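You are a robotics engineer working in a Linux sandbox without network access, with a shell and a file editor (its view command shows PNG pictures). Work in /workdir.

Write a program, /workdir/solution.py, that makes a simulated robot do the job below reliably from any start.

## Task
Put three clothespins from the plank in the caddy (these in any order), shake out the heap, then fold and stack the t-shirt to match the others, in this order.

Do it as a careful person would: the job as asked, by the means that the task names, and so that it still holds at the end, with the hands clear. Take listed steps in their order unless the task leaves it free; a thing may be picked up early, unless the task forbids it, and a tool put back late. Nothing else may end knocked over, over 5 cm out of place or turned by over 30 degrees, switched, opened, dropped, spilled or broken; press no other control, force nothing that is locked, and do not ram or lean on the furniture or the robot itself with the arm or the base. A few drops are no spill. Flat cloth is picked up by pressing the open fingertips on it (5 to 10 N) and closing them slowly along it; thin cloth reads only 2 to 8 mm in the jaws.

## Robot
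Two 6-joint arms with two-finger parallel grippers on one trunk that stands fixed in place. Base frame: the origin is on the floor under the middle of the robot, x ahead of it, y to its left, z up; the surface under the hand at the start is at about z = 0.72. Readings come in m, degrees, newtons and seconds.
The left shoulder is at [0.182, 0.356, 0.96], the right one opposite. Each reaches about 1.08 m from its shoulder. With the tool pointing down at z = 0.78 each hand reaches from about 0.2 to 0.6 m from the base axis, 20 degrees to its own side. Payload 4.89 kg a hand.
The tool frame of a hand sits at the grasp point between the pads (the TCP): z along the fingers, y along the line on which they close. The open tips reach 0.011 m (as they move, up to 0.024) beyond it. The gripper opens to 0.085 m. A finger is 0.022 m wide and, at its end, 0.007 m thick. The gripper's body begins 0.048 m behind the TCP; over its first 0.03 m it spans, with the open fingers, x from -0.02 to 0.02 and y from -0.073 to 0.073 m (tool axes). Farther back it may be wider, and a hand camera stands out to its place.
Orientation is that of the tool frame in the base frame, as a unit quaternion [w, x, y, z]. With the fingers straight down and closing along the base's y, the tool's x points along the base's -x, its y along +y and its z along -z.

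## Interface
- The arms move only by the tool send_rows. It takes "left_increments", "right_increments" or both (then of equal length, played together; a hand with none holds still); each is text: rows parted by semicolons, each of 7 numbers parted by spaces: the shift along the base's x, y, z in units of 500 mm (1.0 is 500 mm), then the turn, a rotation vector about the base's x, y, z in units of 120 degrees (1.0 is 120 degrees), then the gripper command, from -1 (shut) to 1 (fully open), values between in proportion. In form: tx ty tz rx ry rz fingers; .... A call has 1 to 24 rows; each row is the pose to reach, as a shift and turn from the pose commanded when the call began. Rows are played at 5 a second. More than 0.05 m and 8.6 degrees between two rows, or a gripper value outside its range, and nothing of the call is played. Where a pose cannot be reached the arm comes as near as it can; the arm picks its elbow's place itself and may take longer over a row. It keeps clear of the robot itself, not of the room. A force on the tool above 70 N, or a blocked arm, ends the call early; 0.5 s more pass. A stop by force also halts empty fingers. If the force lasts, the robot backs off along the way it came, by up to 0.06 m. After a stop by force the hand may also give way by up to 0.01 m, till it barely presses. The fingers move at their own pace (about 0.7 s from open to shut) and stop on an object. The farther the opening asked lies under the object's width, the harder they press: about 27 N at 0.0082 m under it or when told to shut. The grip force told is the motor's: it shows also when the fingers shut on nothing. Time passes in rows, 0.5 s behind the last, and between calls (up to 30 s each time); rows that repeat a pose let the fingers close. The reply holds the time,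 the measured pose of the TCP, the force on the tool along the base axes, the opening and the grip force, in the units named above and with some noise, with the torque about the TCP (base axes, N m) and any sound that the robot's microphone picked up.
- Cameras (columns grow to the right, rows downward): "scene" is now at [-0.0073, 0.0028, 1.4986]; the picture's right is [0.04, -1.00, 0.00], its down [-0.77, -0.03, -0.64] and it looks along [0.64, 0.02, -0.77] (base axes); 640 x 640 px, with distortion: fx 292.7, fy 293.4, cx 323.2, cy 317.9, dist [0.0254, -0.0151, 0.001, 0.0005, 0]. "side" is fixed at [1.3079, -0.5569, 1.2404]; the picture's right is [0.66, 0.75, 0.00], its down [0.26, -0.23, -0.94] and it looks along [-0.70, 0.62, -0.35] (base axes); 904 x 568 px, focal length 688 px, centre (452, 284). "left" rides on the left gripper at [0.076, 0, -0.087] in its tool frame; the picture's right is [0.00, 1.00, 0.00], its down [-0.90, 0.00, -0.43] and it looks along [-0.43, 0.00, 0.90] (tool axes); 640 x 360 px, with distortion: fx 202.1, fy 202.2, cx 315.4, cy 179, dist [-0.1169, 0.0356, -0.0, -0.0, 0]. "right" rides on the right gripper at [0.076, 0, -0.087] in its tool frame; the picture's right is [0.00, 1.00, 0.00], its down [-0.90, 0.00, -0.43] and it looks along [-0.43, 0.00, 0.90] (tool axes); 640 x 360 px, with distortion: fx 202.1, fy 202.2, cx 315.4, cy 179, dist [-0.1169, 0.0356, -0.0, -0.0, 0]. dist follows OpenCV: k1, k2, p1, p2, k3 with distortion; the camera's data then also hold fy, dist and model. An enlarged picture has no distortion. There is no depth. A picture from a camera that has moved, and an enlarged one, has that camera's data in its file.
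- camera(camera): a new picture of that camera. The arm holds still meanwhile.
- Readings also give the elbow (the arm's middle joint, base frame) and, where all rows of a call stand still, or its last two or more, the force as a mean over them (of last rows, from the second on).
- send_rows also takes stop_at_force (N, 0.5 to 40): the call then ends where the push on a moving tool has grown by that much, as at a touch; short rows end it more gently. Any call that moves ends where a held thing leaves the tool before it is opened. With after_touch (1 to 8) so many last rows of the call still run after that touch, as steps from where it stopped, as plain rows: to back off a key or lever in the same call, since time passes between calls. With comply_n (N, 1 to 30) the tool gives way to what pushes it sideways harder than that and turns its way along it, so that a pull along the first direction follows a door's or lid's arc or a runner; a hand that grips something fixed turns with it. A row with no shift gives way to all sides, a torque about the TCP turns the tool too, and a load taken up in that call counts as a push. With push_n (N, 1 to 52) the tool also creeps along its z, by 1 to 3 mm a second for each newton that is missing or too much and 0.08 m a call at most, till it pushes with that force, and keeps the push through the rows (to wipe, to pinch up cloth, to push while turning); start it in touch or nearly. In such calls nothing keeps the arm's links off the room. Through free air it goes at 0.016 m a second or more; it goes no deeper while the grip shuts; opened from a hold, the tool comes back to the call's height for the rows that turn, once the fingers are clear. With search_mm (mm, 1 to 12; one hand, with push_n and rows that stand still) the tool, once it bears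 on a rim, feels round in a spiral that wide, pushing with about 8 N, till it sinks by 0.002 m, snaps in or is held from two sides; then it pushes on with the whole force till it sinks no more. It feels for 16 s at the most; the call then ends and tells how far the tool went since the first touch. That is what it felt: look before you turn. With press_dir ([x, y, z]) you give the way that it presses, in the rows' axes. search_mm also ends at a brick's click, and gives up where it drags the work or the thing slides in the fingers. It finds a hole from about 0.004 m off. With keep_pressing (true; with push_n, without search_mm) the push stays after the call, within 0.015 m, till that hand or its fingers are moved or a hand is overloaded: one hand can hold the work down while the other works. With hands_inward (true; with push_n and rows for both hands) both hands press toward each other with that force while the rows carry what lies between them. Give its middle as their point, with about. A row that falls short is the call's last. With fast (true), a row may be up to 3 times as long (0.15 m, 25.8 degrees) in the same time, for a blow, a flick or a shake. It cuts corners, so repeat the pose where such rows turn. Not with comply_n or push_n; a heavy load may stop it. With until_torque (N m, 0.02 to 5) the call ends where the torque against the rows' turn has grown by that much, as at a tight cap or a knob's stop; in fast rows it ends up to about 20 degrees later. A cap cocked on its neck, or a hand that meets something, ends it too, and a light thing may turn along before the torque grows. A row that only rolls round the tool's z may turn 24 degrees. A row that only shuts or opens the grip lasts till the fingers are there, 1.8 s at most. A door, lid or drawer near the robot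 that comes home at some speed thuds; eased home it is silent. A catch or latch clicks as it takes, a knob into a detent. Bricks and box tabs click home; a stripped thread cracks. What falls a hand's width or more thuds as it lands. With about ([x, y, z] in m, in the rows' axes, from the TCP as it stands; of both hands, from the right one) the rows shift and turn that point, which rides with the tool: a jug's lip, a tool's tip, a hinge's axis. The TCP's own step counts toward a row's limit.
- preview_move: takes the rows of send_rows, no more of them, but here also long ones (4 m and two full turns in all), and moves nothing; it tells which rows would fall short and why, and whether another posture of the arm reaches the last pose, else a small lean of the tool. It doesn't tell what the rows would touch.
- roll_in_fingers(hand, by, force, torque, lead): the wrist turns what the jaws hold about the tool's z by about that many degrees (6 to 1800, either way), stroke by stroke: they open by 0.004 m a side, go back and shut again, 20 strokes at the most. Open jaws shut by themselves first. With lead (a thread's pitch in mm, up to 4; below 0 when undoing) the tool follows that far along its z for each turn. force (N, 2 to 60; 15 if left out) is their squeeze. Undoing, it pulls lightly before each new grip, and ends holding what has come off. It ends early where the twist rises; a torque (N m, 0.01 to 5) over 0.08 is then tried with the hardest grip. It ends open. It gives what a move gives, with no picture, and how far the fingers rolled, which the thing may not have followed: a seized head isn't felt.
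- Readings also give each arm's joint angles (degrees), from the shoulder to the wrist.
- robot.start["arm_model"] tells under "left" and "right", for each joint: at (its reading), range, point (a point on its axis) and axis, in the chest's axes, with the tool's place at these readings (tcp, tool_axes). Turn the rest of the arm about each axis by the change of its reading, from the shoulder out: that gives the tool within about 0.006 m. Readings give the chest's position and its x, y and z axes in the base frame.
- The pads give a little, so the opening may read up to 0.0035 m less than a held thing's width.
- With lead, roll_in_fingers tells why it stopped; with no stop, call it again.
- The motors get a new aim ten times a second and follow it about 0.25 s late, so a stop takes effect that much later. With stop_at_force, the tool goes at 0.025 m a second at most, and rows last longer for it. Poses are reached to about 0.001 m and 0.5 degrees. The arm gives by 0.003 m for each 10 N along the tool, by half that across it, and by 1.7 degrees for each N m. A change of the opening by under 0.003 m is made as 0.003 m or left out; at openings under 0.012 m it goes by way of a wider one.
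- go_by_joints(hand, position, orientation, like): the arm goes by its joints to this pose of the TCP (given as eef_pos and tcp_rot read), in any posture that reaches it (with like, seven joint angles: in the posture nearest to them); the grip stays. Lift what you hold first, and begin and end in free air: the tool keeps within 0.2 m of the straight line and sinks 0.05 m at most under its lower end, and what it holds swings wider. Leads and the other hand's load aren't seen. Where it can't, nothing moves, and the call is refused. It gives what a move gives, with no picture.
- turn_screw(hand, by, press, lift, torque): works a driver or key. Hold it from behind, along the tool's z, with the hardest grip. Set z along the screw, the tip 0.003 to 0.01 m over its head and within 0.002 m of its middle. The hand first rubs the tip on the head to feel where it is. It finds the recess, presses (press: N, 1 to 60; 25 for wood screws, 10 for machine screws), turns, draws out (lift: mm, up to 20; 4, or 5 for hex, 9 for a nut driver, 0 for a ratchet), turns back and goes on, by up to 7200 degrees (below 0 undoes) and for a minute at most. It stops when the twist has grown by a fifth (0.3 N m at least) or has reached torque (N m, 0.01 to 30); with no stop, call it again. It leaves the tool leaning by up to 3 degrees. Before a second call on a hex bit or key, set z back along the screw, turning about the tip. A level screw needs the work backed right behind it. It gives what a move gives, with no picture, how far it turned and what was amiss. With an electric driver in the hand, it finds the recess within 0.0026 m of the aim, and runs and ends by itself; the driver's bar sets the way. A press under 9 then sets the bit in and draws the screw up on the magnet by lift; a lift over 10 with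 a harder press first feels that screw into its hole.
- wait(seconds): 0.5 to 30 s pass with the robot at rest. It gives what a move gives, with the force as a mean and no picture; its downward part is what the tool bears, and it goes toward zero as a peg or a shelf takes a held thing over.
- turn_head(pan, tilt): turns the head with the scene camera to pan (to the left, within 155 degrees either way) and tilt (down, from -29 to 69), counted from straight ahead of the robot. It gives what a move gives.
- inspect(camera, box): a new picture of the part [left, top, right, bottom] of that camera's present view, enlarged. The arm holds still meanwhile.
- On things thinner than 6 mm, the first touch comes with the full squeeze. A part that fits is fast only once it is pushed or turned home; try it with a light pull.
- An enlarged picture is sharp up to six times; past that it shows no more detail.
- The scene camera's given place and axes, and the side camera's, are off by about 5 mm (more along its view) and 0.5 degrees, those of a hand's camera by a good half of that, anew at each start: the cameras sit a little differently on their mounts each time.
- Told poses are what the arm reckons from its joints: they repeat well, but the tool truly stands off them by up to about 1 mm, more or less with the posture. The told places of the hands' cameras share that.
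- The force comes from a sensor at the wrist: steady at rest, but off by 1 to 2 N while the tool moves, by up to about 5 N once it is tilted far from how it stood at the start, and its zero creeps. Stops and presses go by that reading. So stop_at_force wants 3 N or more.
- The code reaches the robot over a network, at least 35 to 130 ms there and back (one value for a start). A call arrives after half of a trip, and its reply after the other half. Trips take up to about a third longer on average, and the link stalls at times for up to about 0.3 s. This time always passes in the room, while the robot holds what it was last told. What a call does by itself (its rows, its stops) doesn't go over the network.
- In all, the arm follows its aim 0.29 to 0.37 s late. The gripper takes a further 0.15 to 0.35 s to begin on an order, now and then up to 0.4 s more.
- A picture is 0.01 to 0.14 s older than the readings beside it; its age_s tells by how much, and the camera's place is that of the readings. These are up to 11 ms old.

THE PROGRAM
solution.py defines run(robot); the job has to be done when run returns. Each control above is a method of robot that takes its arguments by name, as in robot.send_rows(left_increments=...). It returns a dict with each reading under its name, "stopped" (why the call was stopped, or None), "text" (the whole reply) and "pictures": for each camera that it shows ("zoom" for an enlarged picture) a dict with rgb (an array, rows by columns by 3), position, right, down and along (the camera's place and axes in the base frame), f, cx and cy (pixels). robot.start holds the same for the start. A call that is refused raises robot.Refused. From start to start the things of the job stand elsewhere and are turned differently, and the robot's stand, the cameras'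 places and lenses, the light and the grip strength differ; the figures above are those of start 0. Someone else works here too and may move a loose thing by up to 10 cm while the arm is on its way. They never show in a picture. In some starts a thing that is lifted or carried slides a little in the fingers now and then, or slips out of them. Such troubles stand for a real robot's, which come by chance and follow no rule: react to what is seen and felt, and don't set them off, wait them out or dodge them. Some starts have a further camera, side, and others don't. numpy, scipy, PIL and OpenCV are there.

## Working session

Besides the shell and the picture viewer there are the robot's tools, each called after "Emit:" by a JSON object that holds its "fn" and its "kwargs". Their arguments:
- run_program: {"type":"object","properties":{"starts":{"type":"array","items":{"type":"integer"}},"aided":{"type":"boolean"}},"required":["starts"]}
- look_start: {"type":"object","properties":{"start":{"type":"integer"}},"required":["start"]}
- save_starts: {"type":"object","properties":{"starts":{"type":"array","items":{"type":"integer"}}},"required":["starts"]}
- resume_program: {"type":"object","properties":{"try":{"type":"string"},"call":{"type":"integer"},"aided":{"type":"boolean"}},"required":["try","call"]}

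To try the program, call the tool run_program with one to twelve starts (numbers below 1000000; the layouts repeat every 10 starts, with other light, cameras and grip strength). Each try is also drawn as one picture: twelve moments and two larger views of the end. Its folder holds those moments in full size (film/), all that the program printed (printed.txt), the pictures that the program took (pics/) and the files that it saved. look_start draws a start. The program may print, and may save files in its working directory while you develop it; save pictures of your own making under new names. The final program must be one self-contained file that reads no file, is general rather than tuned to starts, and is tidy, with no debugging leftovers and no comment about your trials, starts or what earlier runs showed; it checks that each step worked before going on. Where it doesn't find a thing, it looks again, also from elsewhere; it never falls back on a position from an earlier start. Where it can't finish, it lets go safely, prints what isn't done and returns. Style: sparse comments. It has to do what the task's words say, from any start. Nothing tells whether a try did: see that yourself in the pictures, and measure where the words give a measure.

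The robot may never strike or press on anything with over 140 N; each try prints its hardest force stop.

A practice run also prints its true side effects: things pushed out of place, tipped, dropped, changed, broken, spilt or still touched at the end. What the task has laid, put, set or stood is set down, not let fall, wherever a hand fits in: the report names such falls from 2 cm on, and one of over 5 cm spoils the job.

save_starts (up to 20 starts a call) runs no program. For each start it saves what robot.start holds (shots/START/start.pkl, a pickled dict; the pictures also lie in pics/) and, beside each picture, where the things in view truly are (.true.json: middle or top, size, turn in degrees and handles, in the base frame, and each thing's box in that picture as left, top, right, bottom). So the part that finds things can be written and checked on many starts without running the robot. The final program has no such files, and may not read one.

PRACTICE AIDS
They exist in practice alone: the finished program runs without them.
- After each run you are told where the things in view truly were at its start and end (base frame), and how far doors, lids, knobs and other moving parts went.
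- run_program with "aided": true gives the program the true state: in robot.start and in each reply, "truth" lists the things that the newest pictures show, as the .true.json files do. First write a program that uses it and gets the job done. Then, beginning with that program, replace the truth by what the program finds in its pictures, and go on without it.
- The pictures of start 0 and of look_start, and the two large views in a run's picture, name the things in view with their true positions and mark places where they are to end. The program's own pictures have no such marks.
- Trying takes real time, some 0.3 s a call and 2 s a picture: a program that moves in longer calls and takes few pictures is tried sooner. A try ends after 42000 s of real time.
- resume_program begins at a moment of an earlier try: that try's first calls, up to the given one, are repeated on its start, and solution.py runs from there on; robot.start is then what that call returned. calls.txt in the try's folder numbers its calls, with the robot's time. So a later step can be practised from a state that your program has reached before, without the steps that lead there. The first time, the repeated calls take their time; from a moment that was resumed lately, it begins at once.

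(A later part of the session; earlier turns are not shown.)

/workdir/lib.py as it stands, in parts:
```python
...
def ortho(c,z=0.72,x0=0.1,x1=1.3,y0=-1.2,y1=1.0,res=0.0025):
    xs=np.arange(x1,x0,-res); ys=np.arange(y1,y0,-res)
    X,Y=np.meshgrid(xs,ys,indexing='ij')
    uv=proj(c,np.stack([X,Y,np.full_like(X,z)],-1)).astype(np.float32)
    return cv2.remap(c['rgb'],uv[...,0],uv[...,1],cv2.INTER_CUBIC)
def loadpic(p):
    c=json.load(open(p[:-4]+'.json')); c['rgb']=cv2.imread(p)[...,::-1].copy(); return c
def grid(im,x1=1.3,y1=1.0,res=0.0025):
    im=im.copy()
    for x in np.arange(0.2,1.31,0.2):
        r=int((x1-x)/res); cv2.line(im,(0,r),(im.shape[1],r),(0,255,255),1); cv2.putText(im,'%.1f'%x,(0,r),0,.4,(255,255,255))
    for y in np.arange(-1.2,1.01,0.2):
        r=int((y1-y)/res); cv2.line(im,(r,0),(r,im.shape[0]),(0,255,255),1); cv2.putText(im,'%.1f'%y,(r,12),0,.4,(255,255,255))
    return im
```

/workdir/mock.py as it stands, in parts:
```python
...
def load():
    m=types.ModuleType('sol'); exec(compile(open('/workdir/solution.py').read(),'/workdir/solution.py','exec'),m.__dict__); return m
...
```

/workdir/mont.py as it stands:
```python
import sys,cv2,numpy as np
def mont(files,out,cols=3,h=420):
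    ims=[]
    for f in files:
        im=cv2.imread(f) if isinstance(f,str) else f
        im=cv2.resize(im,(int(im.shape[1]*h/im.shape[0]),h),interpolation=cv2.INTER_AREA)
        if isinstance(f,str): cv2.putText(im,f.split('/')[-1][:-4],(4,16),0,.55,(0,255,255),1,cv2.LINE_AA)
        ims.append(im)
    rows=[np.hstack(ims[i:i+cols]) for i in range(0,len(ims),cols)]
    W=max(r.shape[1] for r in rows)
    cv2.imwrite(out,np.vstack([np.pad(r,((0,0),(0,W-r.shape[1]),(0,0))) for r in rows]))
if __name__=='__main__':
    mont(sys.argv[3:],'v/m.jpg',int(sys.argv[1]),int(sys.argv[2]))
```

```bash
cd /workdir; cat mock.py; F=""; for s in 0 3 8 9 7; do for n in d03_taut d04_see d05_taut d06_see; do F="$F runs/006_start$s/$n.jpg"; done; done; python3 mont.py 4 300 $F; for s in 0 3 8 9 7; do echo == $s; grep -E "tauten|send" runs/006_start$s/log.txt | head -22 | cut -c1-170; done
```

```text
import pickle,json,sys,os,numpy as np,cv2,types
from scipy.spatial.transform import Rotation as Rot
def load():
    m=types.ModuleType('sol'); exec(compile(open('/workdir/solution.py').read(),'/workdir/solution.py','exec'),m.__dict__); return m
def quat(q): return Rot.from_quat([q[1],q[2],q[3],q[0]])
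def links(h,p,R):
    s=1 if h=='left' else -1; B=np.array([.06,.42*s,.96]); z=R.apply([0,0,1.]); C=p-.242*z; d=C-B
    phi=np.arctan2(d[1],d[0])+s*np.arcsin(.134/max(np.hypot(*d[:2]),.135)); r=np.array([np.cos(phi),np.sin(phi),0]); n=np.array([-r[1],r[0],0])
    k=np.cross(z,n); W=C-.1*k/np.linalg.norm(k); u=(W-B)@r; w=W[2]-B[2]; D=np.hypot(u,w)
    a=np.arctan2(w,u)+np.arccos(np.clip((.425**2+D*D-.392**2)/(2*.425*D),-1,1)); E=B+.425*(np.cos(a)*r+[0,0,np.sin(a)]); off=-s*n*.134
    segs=[(B-[0,0,.2],B+[0,0,.05],.075),(B+off,E+off,.062),(E+off,E,.06),(E,W-off,.048),(W-off*1.2,W+off*.3,.045),(W,C,.045),(C-.05*z,p-.09*z,.045),(p-.06*z-R.apply([0,.05,0]),p-.06*z+R.apply([0,.05,0]),.022),(p-.06*z,p+.015*z,.015),(p-.087*z,p-.087*z+R.apply([.076,0,0]),.022)]
    pts=np.array([[*(a+(b-a)*t),rr] for a,b,rr in segs for t in np.linspace(0,1,9)])
    return pts,D*np.sign(u+.05),np.degrees(phi)
class Mock:
    class Refused(Exception): pass
    def __init__(s,n):
        s.start=pickle.load(open(f'/workdir/shots/{n}/start.pkl','rb')); s.start['truth']=json.load(open(f'/workdir/shots/{n}/pics/000_scene.true.json'))['things']; s.st=dict(s.start); s.st['stopped']=None; s.n=0; s.tag=''
    def send_rows(s,**kw):
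        s.n+=1; T={}; n=0; msg={}
        for h in('left','right'):
            p0=np.array(s.st[h+'_eef_pos']);R0=quat(s.st[h+'_tcp_rot']); T[h]=[(p0,R0)]
            if h+'_increments' in kw:
                rows=np.array([[float(v) for v in r.split()] for r in kw[h+'_increments'].split(';')]); n=len(rows); assert n<=24 and np.isfinite(rows).all()
                k=3 if kw.get('fast') else 1
                for r in rows:
                    p=p0+r[:3]*.5;R=Rot.from_rotvec(r[3:6]*120,degrees=True)*R0; pp,RR=T[h][-1]
                    assert np.linalg.norm(p-pp)<=.05*k and np.degrees((R*RR.inv()).magnitude())<=8.6*k,(p,pp,np.degrees((R*RR.inv()).magnitude())); T[h].append((p,R))
                q=R.as_quat(); s.st[h+'_eef_pos']=list(p); s.st[h+'_tcp_rot']=[q[3],*q[:3]]; s.st[h+'_finger_gap']=max((rows[-1,6]+1)*.0425,.004)
        for i in range(1,n+1):
            L={}
            for h in T:
                p,R=T[h][min(i,len(T[h])-1)]; L[h],D,phi=links(h,p,R)
                if not .135<D<.815 and len(T[h])>1: msg['reach '+h]=(p.round(2),D.round(3))
                low=(L[h][9:,2]-L[h][9:,3]); low=np.delete(low,np.s_[63:72]).min()
                if low<.73: msg['low '+h]=round(low,3)
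                z=R.apply([0,0,1.]); nn=np.array([-np.sin(np.radians(phi)),np.cos(np.radians(phi)),0]); k=np.cross(z,nn); k/=np.linalg.norm(k); x=R.apply([1.,0,0])
                j6=np.degrees(np.arctan2(np.cross(k,-x)@z,k@-x))
                if abs(j6)>165: msg['j6 '+h]=round(j6)
                mast=np.hypot(L[h][:,0],L[h][:,1])-L[h][:,3]
                if mast.min()<.08: msg['mast '+h]=round(mast.min(),2)
            a,b=L['left'],L['right']; d=np.linalg.norm(a[:,None,:3]-b[None,:,:3],axis=-1)-a[:,None,3]-b[None,:,3]
            if d.min()<min(.045,msg.get('clear',(9,))[0]): ij=np.unravel_index(d.argmin(),d.shape); msg['clear']=(round(d.min(),3),int(ij[0]//9),int(ij[1]//9),i)
        if msg: print('  call',s.n,s.tag,msg)
        s.st['time_s']+=n*.2+.7
        return dict(s.st)
    def camera(s,camera): return {'pictures':s.start['pictures'],'truth':s.start['truth']}
    def inspect(s,camera,box): return {'pictures':{'zoom':s.start['pictures'][camera]},'truth':s.start['truth']}
    def __getattr__(s,k): return lambda **kw: dict(s.st)
def fake(m,R):
    S=m.Shirt; st={'stage':None,'n':0}
    for name in('hang_up','open_diagonal','lay_by_side','lay_by_hem','fold_sides','fold_in','fold_up','stack'):
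        def mk(name,f):
            def g(self,*a,**k):
                if name=='fold_in': st['folds']=st.get('folds',[])+[float(a[0].local(list(a[1].values())[0][0])[0])]
                else: st['stage']=name; st['n']=0; R.tag=name
                return f(self,*a,**k)
            return g
        if hasattr(S,name): setattr(S,name,mk(name,getattr(S,name)))
    half=[(0,.237),(.43,.237),(.41,.27),(.51,.345),(.62,.235),(.68,.09)]
    def poly(B,h): return np.array([B.at(a,b) for a,b in h]+[B.at(a,-b) for a,b in h[::-1]])
    def see(self,hands,z=0):
        s=st['stage']; st['n']+=1; P=self.rig.pose; B=self.spot
        if s=='hang_up' and not self.rig.holds(self.outer):
            t=[t for t in R.start['truth'] if t['name']=='orange t-shirt'][0]; pl=np.array(t['corners'])[:,:2]
        elif s=='hang_up':
            w=m.unit(P[self.outer][4:6]); e=P[self.outer][:2]; pl=np.array([e-.47*w,e-.2*w+.08*m.left_of(w),e-.2*w-.08*m.left_of(w)])
        elif s=='open_diagonal':
            a=P[self.inner][:2]; pl=np.array([a,a+[0,self.side*.7],a+[.44,self.side*.3]])
        elif s=='lay_by_side':
            pl=poly(self.hem,half)
        elif s=='lay_by_hem': pl=poly(B,half)
        elif s=='fold_sides':
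            f=st.get('folds',[]); lo=.143 if any(x<.2 for x in f) else .237
            pl=poly(B,[(0,lo)]+([(.43,.143),(.66,.143),(.68,.09)] if any(x>.3 for x in f) else half[1:]))
        else: pl=poly(B,[(.31,.143),(.66,.143),(.68,.09)])
        g=self.grid; im=np.zeros(g.xy.shape[:2],np.uint8); cv2.fillPoly(im,[np.round((pl-g.xy[0,0])/g.cell).astype(np.int32)[:,::-1].copy()],1)
        self.points=g.xy[im>0]; self.ink=0.; return self.points
    S.see=see; S.front_shows=lambda self,*a: self.side<0
    ta=S.tauten
    def tauten(self,c,a,z,w,most): return ta(self,c,a,z,w,0.7 if most>.72 else w+.04)
    S.tauten=tauten
if __name__=='__main__':
    os.makedirs('/tmp/mock',exist_ok=True); os.chdir('/tmp/mock')
    for n in sys.argv[1:]:
        print('start',n); os.system('rm -f /tmp/mock/*'); m=load(); R=Mock(n); fake(m,R); m.run(R); print(open('log.txt').readline().strip())
== 0
  [2 send w5 t1.4+2.1] rows 2 l [0.449 0.468 1.124] F[ 0.  -0.1  0.1] g0.0853/0
  [3 send w5 t3.5+2.1] rows 2 r [ 0.675 -0.203  1.164] F[-0.2 -0.3  0.3] g0.0853/0
  [5 send w225 t5.6+5.4] rows 13 r [ 0.661 -0.098  0.75 ] F[-1.6 -2.2 15.9] g0.0081/12
  [6 send w168 t11.0+5.4] rows 18 r [ 0.434 -0.004  1.615] F[ 1.3 -0.4  0.1] g0.0075/10
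  [7 send w113 t16.4+3.7] rows 14 l [ 0.549 -0.021  0.993] F[-0.2  0.6 -0.2] g0.0853/0 r [ 0.941 -0.277  1.219] F[ 1.2 -1.2  0.4] g0.0075/10
  [9 send w262 t20.1+8.4] rows 13 l [ 0.754 -0.1    0.748] F[0.7 0.5 9.5] g0.0061/9
  [10 send w163 t28.5+4.6] rows 14 l [0.748 0.137 1.381] F[-1.5  0.   0.4] g0.0043/27 r [ 0.752 -0.415  1.383] F[ 0.1 -0.4  0.1] g0.0075/10
> tauten [ 0.76  -0.142] [0. 1.] 1.36 0.551271979036874 0.76 
  [11 send w33 t33.1+1.2] rows 2 l [0.749 0.161 1.381] F[-0.7 -1.1 -0.2] g0.0043/27 r [ 0.752 -0.44   1.383] F[0.5 0.1 0.3] g0.0075/9
  [12 send w36 t34.3+1.2] rows 2 l [0.749 0.176 1.381] F[-0.5 -1.6  0.2] g0.0043/26 r [ 0.752 -0.454  1.383] F[0.5 0.  0.5] g0.0075/10
  [13 send w39 t35.5+1.1] rows 2 l [0.75  0.19  1.381] F[-0.5 -2.3  0.3] g0.0043/27 r [ 0.751 -0.47   1.382] F[0.6 1.  0.1] g0.0075/10
< tauten 0.6612719790368741
  [16 send w167 t36.6+5.3] rows 20 l [0.389 0.179 0.883] F[ 0.1 -1.  -0.3] g0.0043/27 r [ 0.391 -0.462  0.784] F[0.5 0.5 0.3] g0.0075/10
  [17 send w98 t41.9+3.1] rows 8 r [ 0.789 -0.113  1.025] F[ 0.3  0.1 -0.1] g0.0847/0
  [19 send w280 t45.0+8.1] rows 12 r [ 0.767 -0.032  0.746] F[-0.9 -1.1  7.1] g0.0043/5
  [20 send w146 t53.1+4.6] rows 14 l [ 0.6   -0.007  1.422] F[-0.4 -0.4 -0.2] g0.0043/27 r [ 0.792 -0.376  1.421] F[ 1.  -0.8  0.4] g0.0041/4
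> tauten [ 0.709 -0.195] [-0.469  0.883] 1.4 0.4137815629980978 0.68 
  [21 send w61 t57.7+2.1] rows 2 l [0.59  0.014 1.421] F[ 0.4 -1.1 -0.4] g0.0043/27 r [ 0.804 -0.397  1.42 ] F[ 0.5 -0.6  1. ] g0.0041/5
  [22 send w36 t59.8+1.3] rows 2 l [0.584 0.027 1.422] F[ 0.7 -2.   0.1] g0.0043/27 r [ 0.811 -0.41   1.419] F[-0.2 -0.4  0.8] g0.0041/5
< tauten 0.49378156299809783
  [26 send w141 t61.1+5.6] rows 21 l [ 0.372 -0.095  0.774] F[ 1.2 -0.4  0.4] g0.0043/27 r [ 0.604 -0.53   0.774] F[0.3 0.8 0.2] g0.0041/5
  [27 send w102 t66.7+4.4] rows 9 l [ 0.751 -0.002  1.163] F[0.3 0.1 0. ] g0.0847/0 r [ 0.566 -0.332  1.164] F[-0.2 -0.5  0.3] g0.0853/0
== 3
  [2 send w3 t1.4+1.2] rows 2 r [ 0.449 -0.576  1.124] F[ 0.5  0.3 -0.5] g0.0851/0
  [3 send w3 t2.6+1.3] rows 3 l [0.791 0.113 1.164] F[-0.7 -0.2 -0.1] g0.0851/0
  [5 send w248 t3.9+5.9] rows 13 l [0.777 0.013 0.749] F[ 0.8  2.2 12.5] g0.0095/20
  [6 send w151 t9.8+4.4] rows 18 l [ 0.381 -0.102  1.614] F[-0.4  1.5  0.5] g0.0085/19
  [7 send w122 t14.2+3.7] rows 14 l [0.876 0.189 1.221] F[-0.4  0.  -0.3] g0.0085/18 r [ 0.493 -0.084  0.994] F[ 0.6 -0.4 -0.1] g0.0851/0
  [9 send w158 t17.9+4.9] rows 13 r [0.665 0.084 0.748] F[1.3 1.7 8.8] g0.0065/16
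  [10 send w168 t22.8+4.4] rows 14 l [0.698 0.317 1.385] F[ 0.1  0.  -0.3] g0.0085/18 r [ 0.697 -0.225  1.384] F[ 0.8  0.9 -2.5] g0.0059/15
> tauten [0.705 0.047] [0. 1.] 1.36 0.5412212982302572 0.76 
  [11 send w65 t27.2+2.1] rows 2 l [0.699 0.342 1.383] F[ 0.  -1.  -0.1] g0.0085/19 r [ 0.698 -0.25   1.383] F[ 0.6  2.  -2.3] g0.0059/15
  [12 send w36 t29.3+1.1] rows 2 l [0.699 0.357 1.383] F[ 0.1 -1.6 -0.1] g0.0085/18 r [ 0.698 -0.264  1.383] F[ 1.3  1.9 -1.6] g0.0059/15
< tauten 0.6212212982302573
  [15 send w171 t30.4+5.0] rows 20 l [0.336 0.348 0.785] F[ 0.6 -0.3 -0.1] g0.0085/18 r [ 0.335 -0.254  0.884] F[0.3 0.8 0. ] g0.0059/15
  [16 send w96 t35.4+3.2] rows 8 l [ 0.735 -0.025  1.023] F[-0.4  0.1 -0.3] g0.0851/0
  [18 send w163 t38.6+4.9] rows 12 l [ 0.744 -0.055  0.746] F[-1.1  0.3  8. ] g0.0036/17
  [19 send w163 t43.5+4.5] rows 14 l [0.764 0.288 1.421] F[-0.5 -0.1  0.2] g0.0036/17 r [ 0.564 -0.1    1.424] F[ 0.8  0.7 -2.5] g0.0056/15
> tauten [0.674 0.095] [0.469 0.883] 1.4 0.43635374214324363 0.68 
  [20 send w55 t48.0+2.0] rows 2 l [0.775 0.31  1.42 ] F[-0.7 -0.6  0.1] g0.0036/17 r [ 0.555 -0.121  1.424] F[ 0.5  1.  -2.1] g0.0056/14
  [21 send w36 t50.0+1.3] rows 2 l [0.782 0.322 1.42 ] F[-1.  -0.2  0.1] g0.0036/17 r [ 0.548 -0.134  1.423] F[ 1.3  1.9 -2.5] g0.0056/15
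  [22 send w39 t51.3+1.2] rows 2 l [0.789 0.336 1.42 ] F[-1.8 -2.1  0.4] g0.0036/17 r [ 0.542 -0.147  1.423] F[ 1.8  1.6 -2.2] g0.0056/15
< tauten 0.5463537421432436
  [26 send w171 t52.5+5.4] rows 21 l [0.581 0.454 0.774] F[ 0.1 -1.   0. ] g0.0036/17 r [ 0.325 -0.029  0.774] F[1.  0.7 0.1] g0.0056/15
  [27 send w88 t57.9+3.3] rows 8 l [0.524 0.222 1.165] F[ 0.   0.  -0.2] g0.0848/0 r [ 0.715 -0.107  1.164] F[-0.1  0.6  0.3] g0.0848/0
== 8
  [2 send w6 t1.4+2.4] rows 3 l [0.451 0.626 1.124] F[ 0.2  0.2 -0.1] g0.0851/0
  [3 send w3 t3.8+1.2] rows 2 r [ 0.7   -0.236  1.164] F[ 0.4  0.1 -0.4] g0.0851/0
  [5 send w276 t5.0+6.4] rows 13 r [ 0.737 -0.146  0.75 ] F[-1.2 -1.1 14.7] g0.0077/34
  [6 send w224 t11.4+4.8] rows 20 r [0.434 0.151 1.611] F[-0.4  1.5  1.7] g0.0070/32
  [7 send w157 t16.2+4.8] rows 14 l [0.542 0.119 0.994] F[-0.2 -0.1  0.2] g0.0851/0 r [ 0.876 -0.212  1.221] F[-0.1  0.7 -1.1] g0.0070/32
  [9 send w200 t21.0+5.6] rows 13 l [ 0.746 -0.011  0.748] F[ 0.5 -0.9 10.3] g0.0035/36
  [10 send w168 t26.6+4.3] rows 13 l [0.749 0.21  1.383] F[ 1.  -0.3  0.1] g0.0035/36 r [ 0.751 -0.332  1.382] F[-0.2  0.9 -0.1] g0.0067/31
> tauten [ 0.76  -0.062] [0. 1.] 1.36 0.5419441731460334 0.76 
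  [11 send w56 t30.9+1.5] rows 2 l [0.749 0.235 1.382] F[ 0.9 -1.3  0.3] g0.0035/36 r [ 0.751 -0.357  1.382] F[-0.4  1.5 -0.1] g0.0067/31
  [12 send w73 t32.4+2.1] rows 2 l [0.75  0.25  1.382] F[ 0.8 -1.2  0.2] g0.0035/36 r [ 0.751 -0.371  1.382] F[0.1 1.2 0. ] g0.0067/31
  [13 send w41 t34.5+1.2] rows 2 l [0.75  0.264 1.382] F[ 0.8 -1.8  0.2] g0.0035/36 r [ 0.751 -0.386  1.383] F[0.2 1.7 0.3] g0.0067/31
  [14 send w41 t35.7+1.2] rows 2 l [0.751 0.279 1.382] F[ 0.9 -3.1  0.1] g0.0035/36 r [ 0.751 -0.401  1.383] F[ 0.   3.3 -0.4] g0.0067/32
< tauten 0.6812775064793668
  [17 send w196 t36.9+5.1] rows 20 l [0.39  0.269 0.884] F[-0.1 -1.9 -0.1] g0.0035/35 r [ 0.39  -0.392  0.785] F[0.8 1.4 0.4] g0.0067/31
  [18 send w118 t42.0+3.4] rows 8 r [0.788 0.01  1.025] F[0.2 0.5 0.4] g0.0848/0
  [20 send w281 t45.4+8.1] rows 12 r [0.749 0.024 0.746] F[-0.8 -0.3  6.8] g0.0035/7
  [21 send w128 t53.5+4.6] rows 14 l [0.604 0.142 1.424] F[ 0.1 -0.3  0.2] g0.0035/36 r [ 0.792 -0.228  1.42 ] F[-0.7  0.7  0.5] g0.0032/6
> tauten [ 0.71  -0.043] [-0.469  0.883] 1.4 0.4173755113400753 0.68 
  [22 send w49 t58.1+2.2] rows 2 l [0.594 0.165 1.424] F[ 0.7 -1.2  0. ] g0.0035/36 r [ 0.805 -0.251  1.419] F[-1.1  1.6  0.6] g0.0032/6
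  [23 send w28 t60.3+1.2] rows 2 l [0.587 0.177 1.424] F[ 1.2 -1.5  0.1] g0.0035/35 r [ 0.811 -0.263  1.419] F[-1.4  1.9  0.2] g0.0032/6
< tauten 0.4973755113400753
  [27 send w131 t61.5+5.4] rows 21 l [0.372 0.059 0.774] F[ 1.2 -0.7  0.5] g0.0035/36 r [ 0.605 -0.38   0.774] F[0.1 0.8 0.9] g0.0032/6
== 9
  [2 send w4 t1.4+1.4] rows 3 l [0.449 0.433 1.124] F[ 0.  -0.4 -0.9] g0.0853/0
  [3 send w4 t2.8+2.0] rows 2 r [ 0.604 -0.389  1.164] F[ 0.  -0.5  0.2] g0.0853/0
  [5 send w247 t4.8+5.5] rows 13 r [ 0.639 -0.3    0.749] F[-0.9 -1.1 14.3] g0.0088/27
  [6 send w202 t10.3+5.7] rows 19 r [ 0.355 -0.037  1.617] F[-3.3 -1.5 -0.6] g0.0080/26
  [7 send w155 t16.0+4.3] rows 14 l [ 0.465 -0.065  0.995] F[-0.7  0.  -1.1] g0.0853/0 r [ 0.831 -0.364  1.222] F[-0.2 -0.2 -0.2] g0.0080/26
  [9 send w144 t20.3+4.2] rows 13 l [ 0.62  -0.259  0.747] F[0.3 0.2 5.2] g0.0032/27
  [10 send w142 t24.5+3.6] rows 14 l [0.663 0.06  1.382] F[-0.3 -0.5 -3.1] g0.0032/27 r [ 0.667 -0.482  1.382] F[ 0.  -0.6 -0.7] g0.0080/26
> tauten [ 0.67  -0.213] [0. 1.] 1.36 0.539283894841239 0.76 
  [11 send w60 t28.1+2.0] rows 2 l [0.661 0.084 1.382] F[ 0.1 -0.4 -2.1] g0.0032/27 r [ 0.667 -0.506  1.384] F[-0.5  0.4 -0.3] g0.0080/26
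  [12 send w36 t30.1+1.1] rows 2 l [0.661 0.099 1.383] F[-0.1 -2.1 -1.7] g0.0032/27 r [ 0.666 -0.521  1.384] F[-1.   1.3 -0.1] g0.0080/26
< tauten 0.619283894841239
  [15 send w172 t31.2+5.0] rows 20 l [0.299 0.087 0.884] F[-0.4 -0.9 -0.8] g0.0032/26 r [ 0.302 -0.515  0.784] F[ 0.5  0.3 -0.3] g0.0080/26
  [16 send w97 t36.2+3.2] rows 8 r [ 0.7   -0.185  1.024] F[-0.1 -1.2 -0.2] g0.0848/0
  [18 send w274 t39.4+8.0] rows 12 r [ 0.702 -0.076  0.746] F[-0.6  0.4  7. ] g0.0048/7
  [19 send w146 t47.4+4.8] rows 15 l [ 0.561 -0.04   1.422] F[ 0.6  0.5 -2.8] g0.0032/27 r [ 0.755 -0.41   1.421] F[-1.2 -0.4  0.3] g0.0044/5
> tauten [ 0.669 -0.229] [-0.469  0.883] 1.4 0.41503540549888485 0.68 
  [20 send w34 t52.2+1.0] rows 2 l [ 0.551 -0.019  1.422] F[ 0.1  0.  -2.2] g0.0032/28 r [ 0.766 -0.432  1.421] F[-1.6 -0.2 -0.2] g0.0044/6
  [21 send w38 t53.2+1.1] rows 2 l [ 0.544 -0.006  1.422] F[ 0.  -0.7 -1.5] g0.0032/27 r [ 0.773 -0.444  1.421] F[-1.4  0.1  0.5] g0.0044/6
  [22 send w35 t54.3+1.1] rows 2 l [0.538 0.007 1.423] F[ 0.7 -1.1 -2.3] g0.0032/27 r [ 0.779 -0.457  1.421] F[-1.9  0.9  0.3] g0.0044/5
< tauten 0.5250354054988848
  [26 send w165 t55.4+6.0] rows 21 l [ 0.325 -0.114  0.774] F[ 1.1 -0.4 -0.3] g0.0032/27 r [ 0.571 -0.578  0.775] F[0.4 0.7 0.1] g0.0044/5
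  [27 send w96 t61.4+4.1] rows 9 l [ 0.712 -0.036  1.164] F[ 0.   0.3 -0.8] g0.0853/0 r [ 0.526 -0.366  1.164] F[-0.3 -0.4 -0.3] g0.0853/0
== 7
  [2 send w4 t1.4+1.1] rows 2 l [0.45  0.277 1.124] F[-0.1 -0.5  0.2] g0.0852/0
  [3 send w3 t2.5+1.3] rows 2 r [ 0.635 -0.486  1.164] F[0.4 0.2 0.1] g0.0852/0
  [5 send w235 t3.8+5.4] rows 13 r [ 0.674 -0.396  0.749] F[-1.6 -2.5 14.1] g0.0088/23
  [6 send w169 t9.2+4.7] rows 19 r [ 0.484 -0.187  1.617] F[ 1.6 -1.3 -0.7] g0.0081/21
  [7 send w152 t13.9+4.5] rows 14 l [ 0.593 -0.229  0.994] F[ 0.2  0.  -0.1] g0.0852/0 r [ 0.927 -0.558  1.22 ] F[ 0.7 -1.5 -0.5] g0.0075/21
  [9 send w345 t18.4+10.2] rows 23 l [ 0.725 -0.363  0.745] F[1.4 0.7 5.5] g0.0064/5
  [10 send w192 t28.6+5.2] rows 18 l [ 0.697 -0.084  1.379] F[ 1.2 -1.4 -0.3] g0.0032/24 r [ 0.702 -0.636  1.384] F[ 1.2 -0.7 -1.3] g0.0075/21
> tauten [ 0.71  -0.366] [0. 1.] 1.36 0.5471961848633008 0.76 
  [11 send w71 t33.8+2.0] rows 2 l [ 0.697 -0.061  1.379] F[ 1.7 -1.9 -0.9] g0.0032/23 r [ 0.703 -0.66   1.383] F[ 0.7  0.2 -0.1] g0.0075/21
  [12 send w36 t35.8+1.1] rows 2 l [ 0.698 -0.047  1.379] F[ 1.1 -1.8 -0.1] g0.0032/24 r [ 0.703 -0.675  1.382] F[ 0.7 -0.2 -0.3] g0.0075/21
  [13 send w38 t36.9+1.1] rows 2 l [ 0.698 -0.032  1.38 ] F[ 1.1 -2.6 -0.4] g0.0032/24 r [ 0.703 -0.69   1.382] F[ 0.9  0.8 -0.2] g0.0075/21
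< tauten 0.6571961848633009
  [16 send w202 t38.0+4.9] rows 20 l [ 0.34  -0.048  0.884] F[ 0.6 -0.7 -0.4] g0.0032/23 r [ 0.341 -0.685  0.784] F[ 1.4  0.7 -0.2] g0.0075/21
  [17 send w113 t42.9+3.3] rows 8 r [ 0.74  -0.337  1.024] F[ 0.1 -0.5  0. ] g0.0852/0
  [19 send w279 t46.2+8.0] rows 12 r [ 0.704 -0.268  0.746] F[2.1 0.8 7.1] g0.0036/6
  [20 send w128 t54.2+4.6] rows 14 l [ 0.571 -0.166  1.419] F[ 1.6 -1.2 -0.6] g0.0032/24 r [ 0.708 -0.556  1.423] F[ 1.3 -1.2 -0.5] g0.0036/7
> tauten [ 0.65  -0.369] [-0.331  0.944] 1.4 0.4070114298198136 0.68 
  [21 send w47 t58.8+2.0] rows 2 l [ 0.563 -0.144  1.419] F[ 1.1 -1.1  0. ] g0.0032/24 r [ 0.717 -0.579  1.422] F[ 0.5 -0.3 -0.6] g0.0036/6
  [22 send w25 t60.8+1.1] rows 2 l [ 0.559 -0.13   1.42 ] F[ 1.8 -1.8 -0.5] g0.0032/24 r [ 0.721 -0.594  1.421] F[ 0.7 -0.5 -0.4] g0.0036/6
  [23 send w28 t61.9+1.1] rows 2 l [ 0.555 -0.117  1.42 ] F[ 1.1 -1.9 -0.2] g0.0032/24 r [ 0.726 -0.607  1.421] F[ 0.5 -0.2 -0.6] g0.0036/6
  [24 send w30 t63.0+1.1] rows 2 l [ 0.55  -0.103  1.421] F[ 1.3 -2.8 -0.5] g0.0032/24 r [ 0.73  -0.621  1.421] F[0.1 0.6 0. ] g0.0036/6
< tauten 0.5470114298198137
```

View /workdir/v/m.jpg

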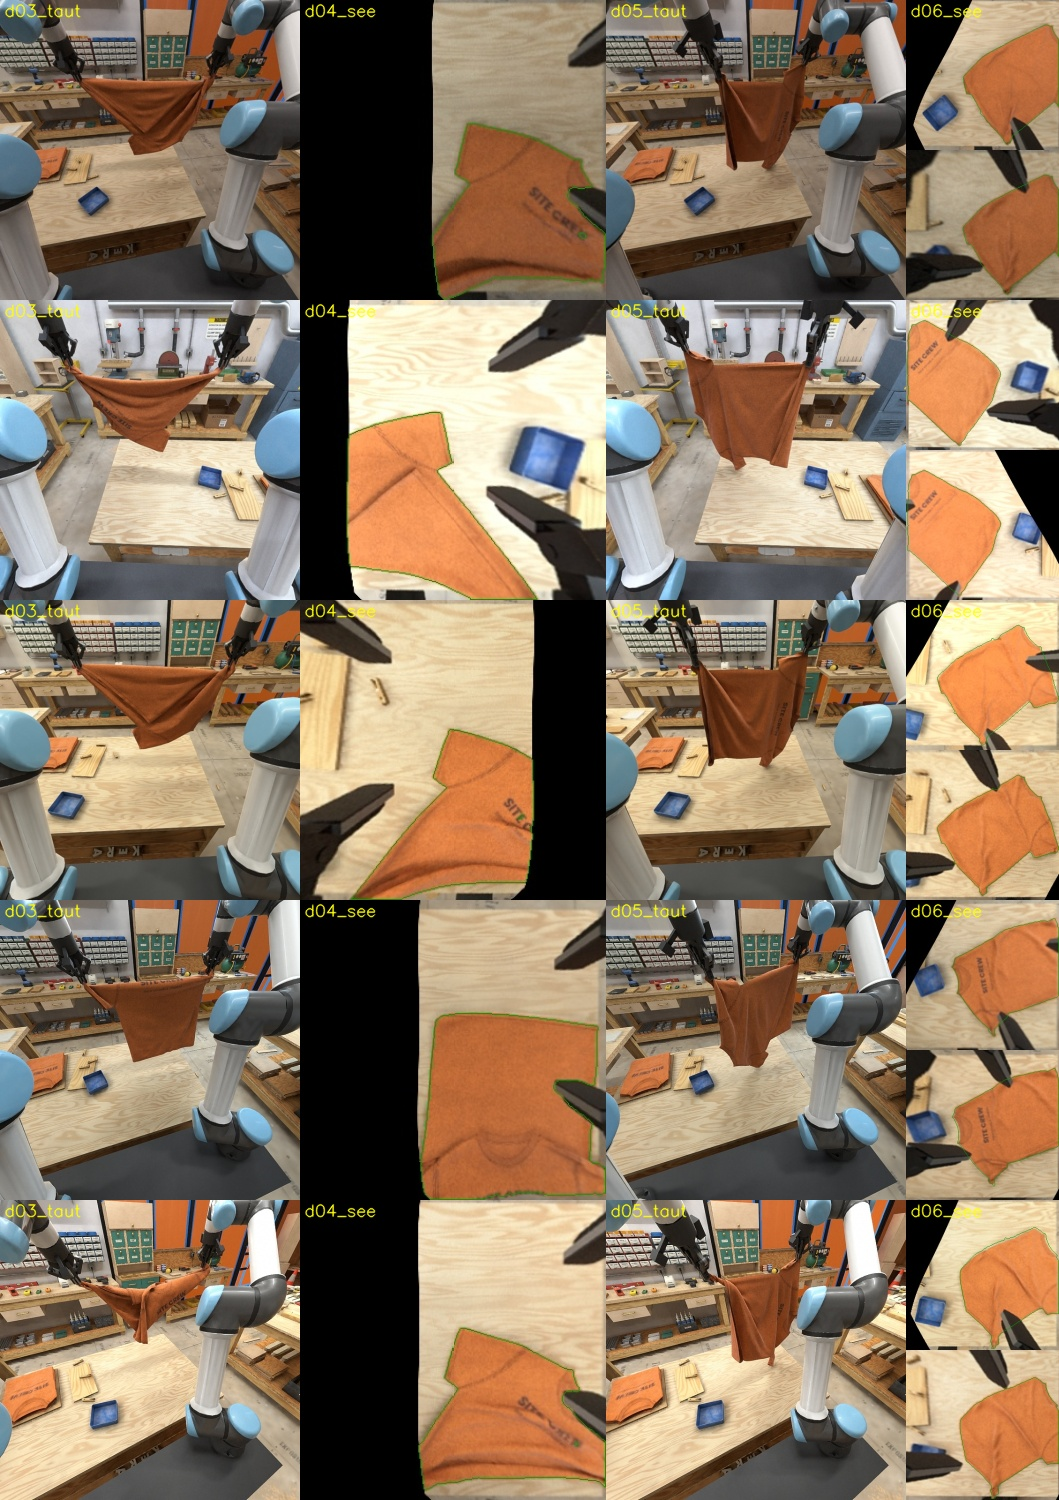

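```bash
cd /workdir; ls runs/005_start0 runs/005_start0/pics runs/012_start1/pics; python3 -c "
from lib import *; from mont import mont
ims=[grid(ortho(loadpic(f'shots/{k}/pics/000_scene.png'),0.72,0.1,1.3,-1.2,1.1,0.004)[...,::-1].copy(),1.3,1.1,0.004) for k in range(10)]
mont(ims,'v/m.jpg',3,300)"; python3 - <<'E'
import json,pickle,numpy as np
for k in range(10):
    T=json.load(open(f'/workdir/shots/{k}/pics/000_scene.true.json'))['things']; s=pickle.load(open(f'/workdir/shots/{k}/start.pkl','rb'))
    print(k,s['left_eef_pos'],s['right_eef_pos'],s.get('head pan, tilt'),list(s['pictures']))
    for t in T:
        if 'pin' in t['name'] or 'tub' in t['name']: print('    ',{a:b for a,b in t.items() if a not in('box',)})
E
```

```text
runs/005_start0:
calls.txt
film
film.png
log.txt
pics
printed.txt
solution.py

runs/005_start0/pics:
000_left.json
000_left.png
000_right.json
000_right.png
000_scene.json
000_scene.png
000_side.json
000_side.png
010_scene.json
010_scene.png
011_zoom.json
011_zoom.png
018_scene.json
018_scene.png
019_zoom.json
019_zoom.png
024_scene.json
024_scene.png
025_zoom.json
025_zoom.png
038_scene.json
038_scene.png
039_zoom.json
039_zoom.png
044_scene.json
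044_scene.png
045_zoom.json
045_zoom.png
048_scene.json
048_scene.png
049_zoom.json
049_zoom.png
050_left.json
050_left.png
051_right.json
051_right.png

runs/012_start1/pics:
000_left.json
000_left.png
000_right.json
000_right.png
000_scene.json
000_scene.png
000_side.json
000_side.png
008_left.json
008_left.png
0 [0.3464, 0.6793, 1.0543] [0.556, -0.0689, 1.0839] [2.0, 50.5] ['scene', 'right', 'left', 'side']
     {'name': 'clothespin', 'centre': [0.734, 0.301, 0.728], 'size': [0.08, 0.018, 0.016], 'yaw': -76.0, 'tilt': 0, 'foot_top_z': [0.72, 0.736]}
     {'name': 'peg tub', 'top': [0.521, 0.262, 0.724], 'size': [0.124, 0.134], 'yaw': -140.0}
     {'name': 'clothespin', 'centre': [0.834, 0.469, 0.742], 'size': [0.08, 0.018, 0.016], 'yaw': -104.0, 'tilt': 0, 'foot_top_z': [0.734, 0.75]}
     {'name': 'clothespin', 'centre': [0.934, 0.444, 0.742], 'size': [0.08, 0.018, 0.016], 'yaw': 33.0, 'tilt': 0, 'foot_top_z': [0.734, 0.75]}
1 [0.6374, 0.4365, 1.071] [0.5837, -0.2124, 1.0226] [-3.0, 54.1] ['scene', 'right', 'left', 'side']
     {'name': 'clothespin', 'centre': [0.789, 0.293, 0.742], 'size': [0.08, 0.018, 0.016], 'yaw': 89.0, 'tilt': 0, 'foot_top_z': [0.734, 0.75]}
     {'name': 'peg tub', 'top': [0.489, 0.235, 0.724], 'size': [0.124, 0.134], 'yaw': 23.0}
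     {'name': 'clothespin', 'centre': [0.968, 0.325, 0.728], 'size': [0.08, 0.018, 0.016], 'yaw': -77.0, 'tilt': 0, 'foot_top_z': [0.72, 0.736]}
     {'name': 'clothespin', 'centre': [0.875, 0.389, 0.729], 'size': [0.08, 0.018, 0.016], 'yaw': 176.0, 'tilt': 90, 'foot_top_z': [0.72, 0.738]}
2 [0.6427, 0.0701, 0.9984] [0.4538, -0.4613, 1.08] [-27.2, 44.7] ['scene', 'right', 'left', 'side']
     {'name': 'clothespin', 'centre': [0.796, -0.028, 0.742], 'size': [0.08, 0.018, 0.016], 'yaw': 90.0, 'tilt': 0, 'foot_top_z': [0.734, 0.75]}
     {'name': 'peg tub', 'top': [0.593, -0.027, 0.736], 'size': [0.124, 0.134], 'yaw': 172.0}
     {'name': 'clothespin', 'centre': [0.953, -0.016, 0.736], 'size': [0.08, 0.018, 0.016], 'yaw': -4.0, 'tilt': 12, 'foot_top_z': [0.72, 0.753]}
     {'name': 'clothespin', 'centre': [0.693, -0.163, 0.728], 'size': [0.08, 0.018, 0.016], 'yaw': -152.0, 'tilt': 0, 'foot_top_z': [0.72, 0.736]}
3 [0.5605, 0.0089, 1.0627] [0.5928, -0.546, 1.0923] [-9.8, 49.8] ['scene', 'right', 'left', 'side']
     {'name': 'clothespin', 'centre': [0.579, -0.501, 0.742], 'size': [0.08, 0.018, 0.016], 'yaw': 66.0, 'tilt': 0, 'foot_top_z': [0.734, 0.75]}
     {'name': 'peg tub', 'top': [0.655, -0.36, 0.724], 'size': [0.124, 0.134], 'yaw': -108.0}
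     {'name': 'clothespin', 'centre': [0.528, -0.391, 0.728], 'size': [0.08, 0.018, 0.016], 'yaw': 105.0, 'tilt': 0, 'foot_top_z': [0.72, 0.736]}
     {'name': 'clothespin', 'centre': [0.716, -0.582, 0.739], 'size': [0.08, 0.018, 0.016], 'yaw': -31.0, 'tilt': 17, 'foot_top_z': [0.72, 0.758]}
4 [0.6107, 0.3576, 1.0802] [0.6283, -0.2237, 1.0202] [-6.4, 51.5] ['scene', 'right', 'left', 'side']
     {'name': 'clothespin', 'centre': [0.657, 0.379, 0.728], 'size': [0.08, 0.018, 0.016], 'yaw': 98.0, 'tilt': 0, 'foot_top_z': [0.72, 0.736]}
     {'name': 'peg tub', 'top': [0.762, 0.198, 0.734], 'size': [0.124, 0.134], 'yaw': 64.0}
     {'name': 'clothespin', 'centre': [1.083, 0.337, 0.728], 'size': [0.08, 0.018, 0.016], 'yaw': 11.0, 'tilt': 0, 'foot_top_z': [0.72, 0.736]}
     {'name': 'clothespin', 'centre': [0.89, 0.293, 0.742], 'size': [0.08, 0.018, 0.016], 'yaw': 86.0, 'tilt': 0, 'foot_top_z': [0.734, 0.75]}
5 [0.3727, 0.6451, 1.0143] [0.5232, -0.2002, 1.0611] [-4.3, 46.7] ['scene', 'right', 'left', 'side']
     {'name': 'clothespin', 'centre': [1.087, 0.194, 0.728], 'size': [0.08, 0.018, 0.016], 'yaw': 176.0, 'tilt': 0, 'foot_top_z': [0.72, 0.736]}
     {'name': 'peg tub', 'top': [0.701, 0.302, 0.737], 'size': [0.124, 0.134], 'yaw': 126.0}
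     {'name': 'clothespin', 'centre': [0.873, 0.238, 0.728], 'size': [0.08, 0.018, 0.016], 'yaw': -36.0, 'tilt': 0, 'foot_top_z': [0.72, 0.736]}
     {'name': 'clothespin', 'centre': [0.88, 0.38, 0.742], 'size': [0.08, 0.018, 0.016], 'yaw': 89.0, 'tilt': 0, 'foot_top_z': [0.734, 0.75]}
6 [0.381, -0.0736, 1.079] [0.4445, -0.513, 1.0083] [-17.4, 50.3] ['scene', 'right', 'left', 'side']
     {'name': 'clothespin', 'centre': [0.311, -0.368, 0.728], 'size': [0.08, 0.018, 0.016], 'yaw': 148.0, 'tilt': 0, 'foot_top_z': [0.72, 0.736]}
     {'name': 'clothespin', 'centre': [0.326, -0.452, 0.728], 'size': [0.08, 0.018, 0.016], 'yaw': 164.0, 'tilt': 0, 'foot_top_z': [0.72, 0.736]}
     {'name': 'clothespin', 'centre': [0.551, -0.615, 0.742], 'size': [0.08, 0.018, 0.016], 'yaw': -89.0, 'tilt': 0, 'foot_top_z': [0.734, 0.75]}
7 [0.5528, 0.0917, 1.0892] [0.5647, -0.3516, 1.0677] [-12.3, 50.6] ['scene', 'right', 'left', 'side']
     {'name': 'clothespin', 'centre': [0.631, 0.135, 0.728], 'size': [0.08, 0.018, 0.016], 'yaw': 63.0, 'tilt': 0, 'foot_top_z': [0.72, 0.736]}
     {'name': 'peg tub', 'top': [0.48, 0.06, 0.724], 'size': [0.124, 0.134], 'yaw': -13.0}
     {'name': 'clothespin', 'centre': [1.026, 0.162, 0.728], 'size': [0.08, 0.018, 0.016], 'yaw': 108.0, 'tilt': 0, 'foot_top_z': [0.72, 0.736]}
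     {'name': 'clothespin', 'centre': [0.831, 0.126, 0.742], 'size': [0.08, 0.018, 0.016], 'yaw': 75.0, 'tilt': 0, 'foot_top_z': [0.734, 0.75]}
8 [0.6136, 0.3845, 1.0691] [0.6739, -0.1587, 1.0083] [9.0, 53.9] ['scene', 'right', 'left', 'side']
     {'name': 'clothespin', 'centre': [1.018, 0.379, 0.729], 'size': [0.08, 0.018, 0.016], 'yaw': -94.0, 'tilt': 90, 'foot_top_z': [0.72, 0.738]}
     {'name': 'peg tub', 'top': [0.458, 0.45, 0.724], 'size': [0.124, 0.134], 'yaw': -15.0}
     {'name': 'clothespin', 'centre': [0.862, 0.458, 0.742], 'size': [0.08, 0.018, 0.016], 'yaw': 105.0, 'tilt': 0, 'foot_top_z': [0.734, 0.75]}
     {'name': 'clothespin', 'centre': [0.888, 0.24, 0.728], 'size': [0.08, 0.018, 0.016], 'yaw': -157.0, 'tilt': 0, 'foot_top_z': [0.72, 0.736]}
9 [0.6992, 0.2862, 1.0056] [0.5775, -0.1833, 1.0844] [-7.7, 46.8] ['scene', 'right', 'left', 'side']
     {'name': 'clothespin', 'centre': [0.997, 0.338, 0.728], 'size': [0.08, 0.018, 0.016], 'yaw': -7.0, 'tilt': 0, 'foot_top_z': [0.72, 0.736]}
     {'name': 'peg tub', 'top': [0.617, 0.221, 0.734], 'size': [0.124, 0.134], 'yaw': -69.0}
     {'name': 'clothespin', 'centre': [0.846, 0.253, 0.742], 'size': [0.08, 0.018, 0.016], 'yaw': -74.0, 'tilt': 0, 'foot_top_z': [0.734, 0.75]}
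     {'name': 'clothespin', 'centre': [0.794, 0.314, 0.742], 'size': [0.08, 0.018, 0.016], 'yaw': 83.0, 'tilt': 0, 'foot_top_z': [0.734, 0.75]}
```

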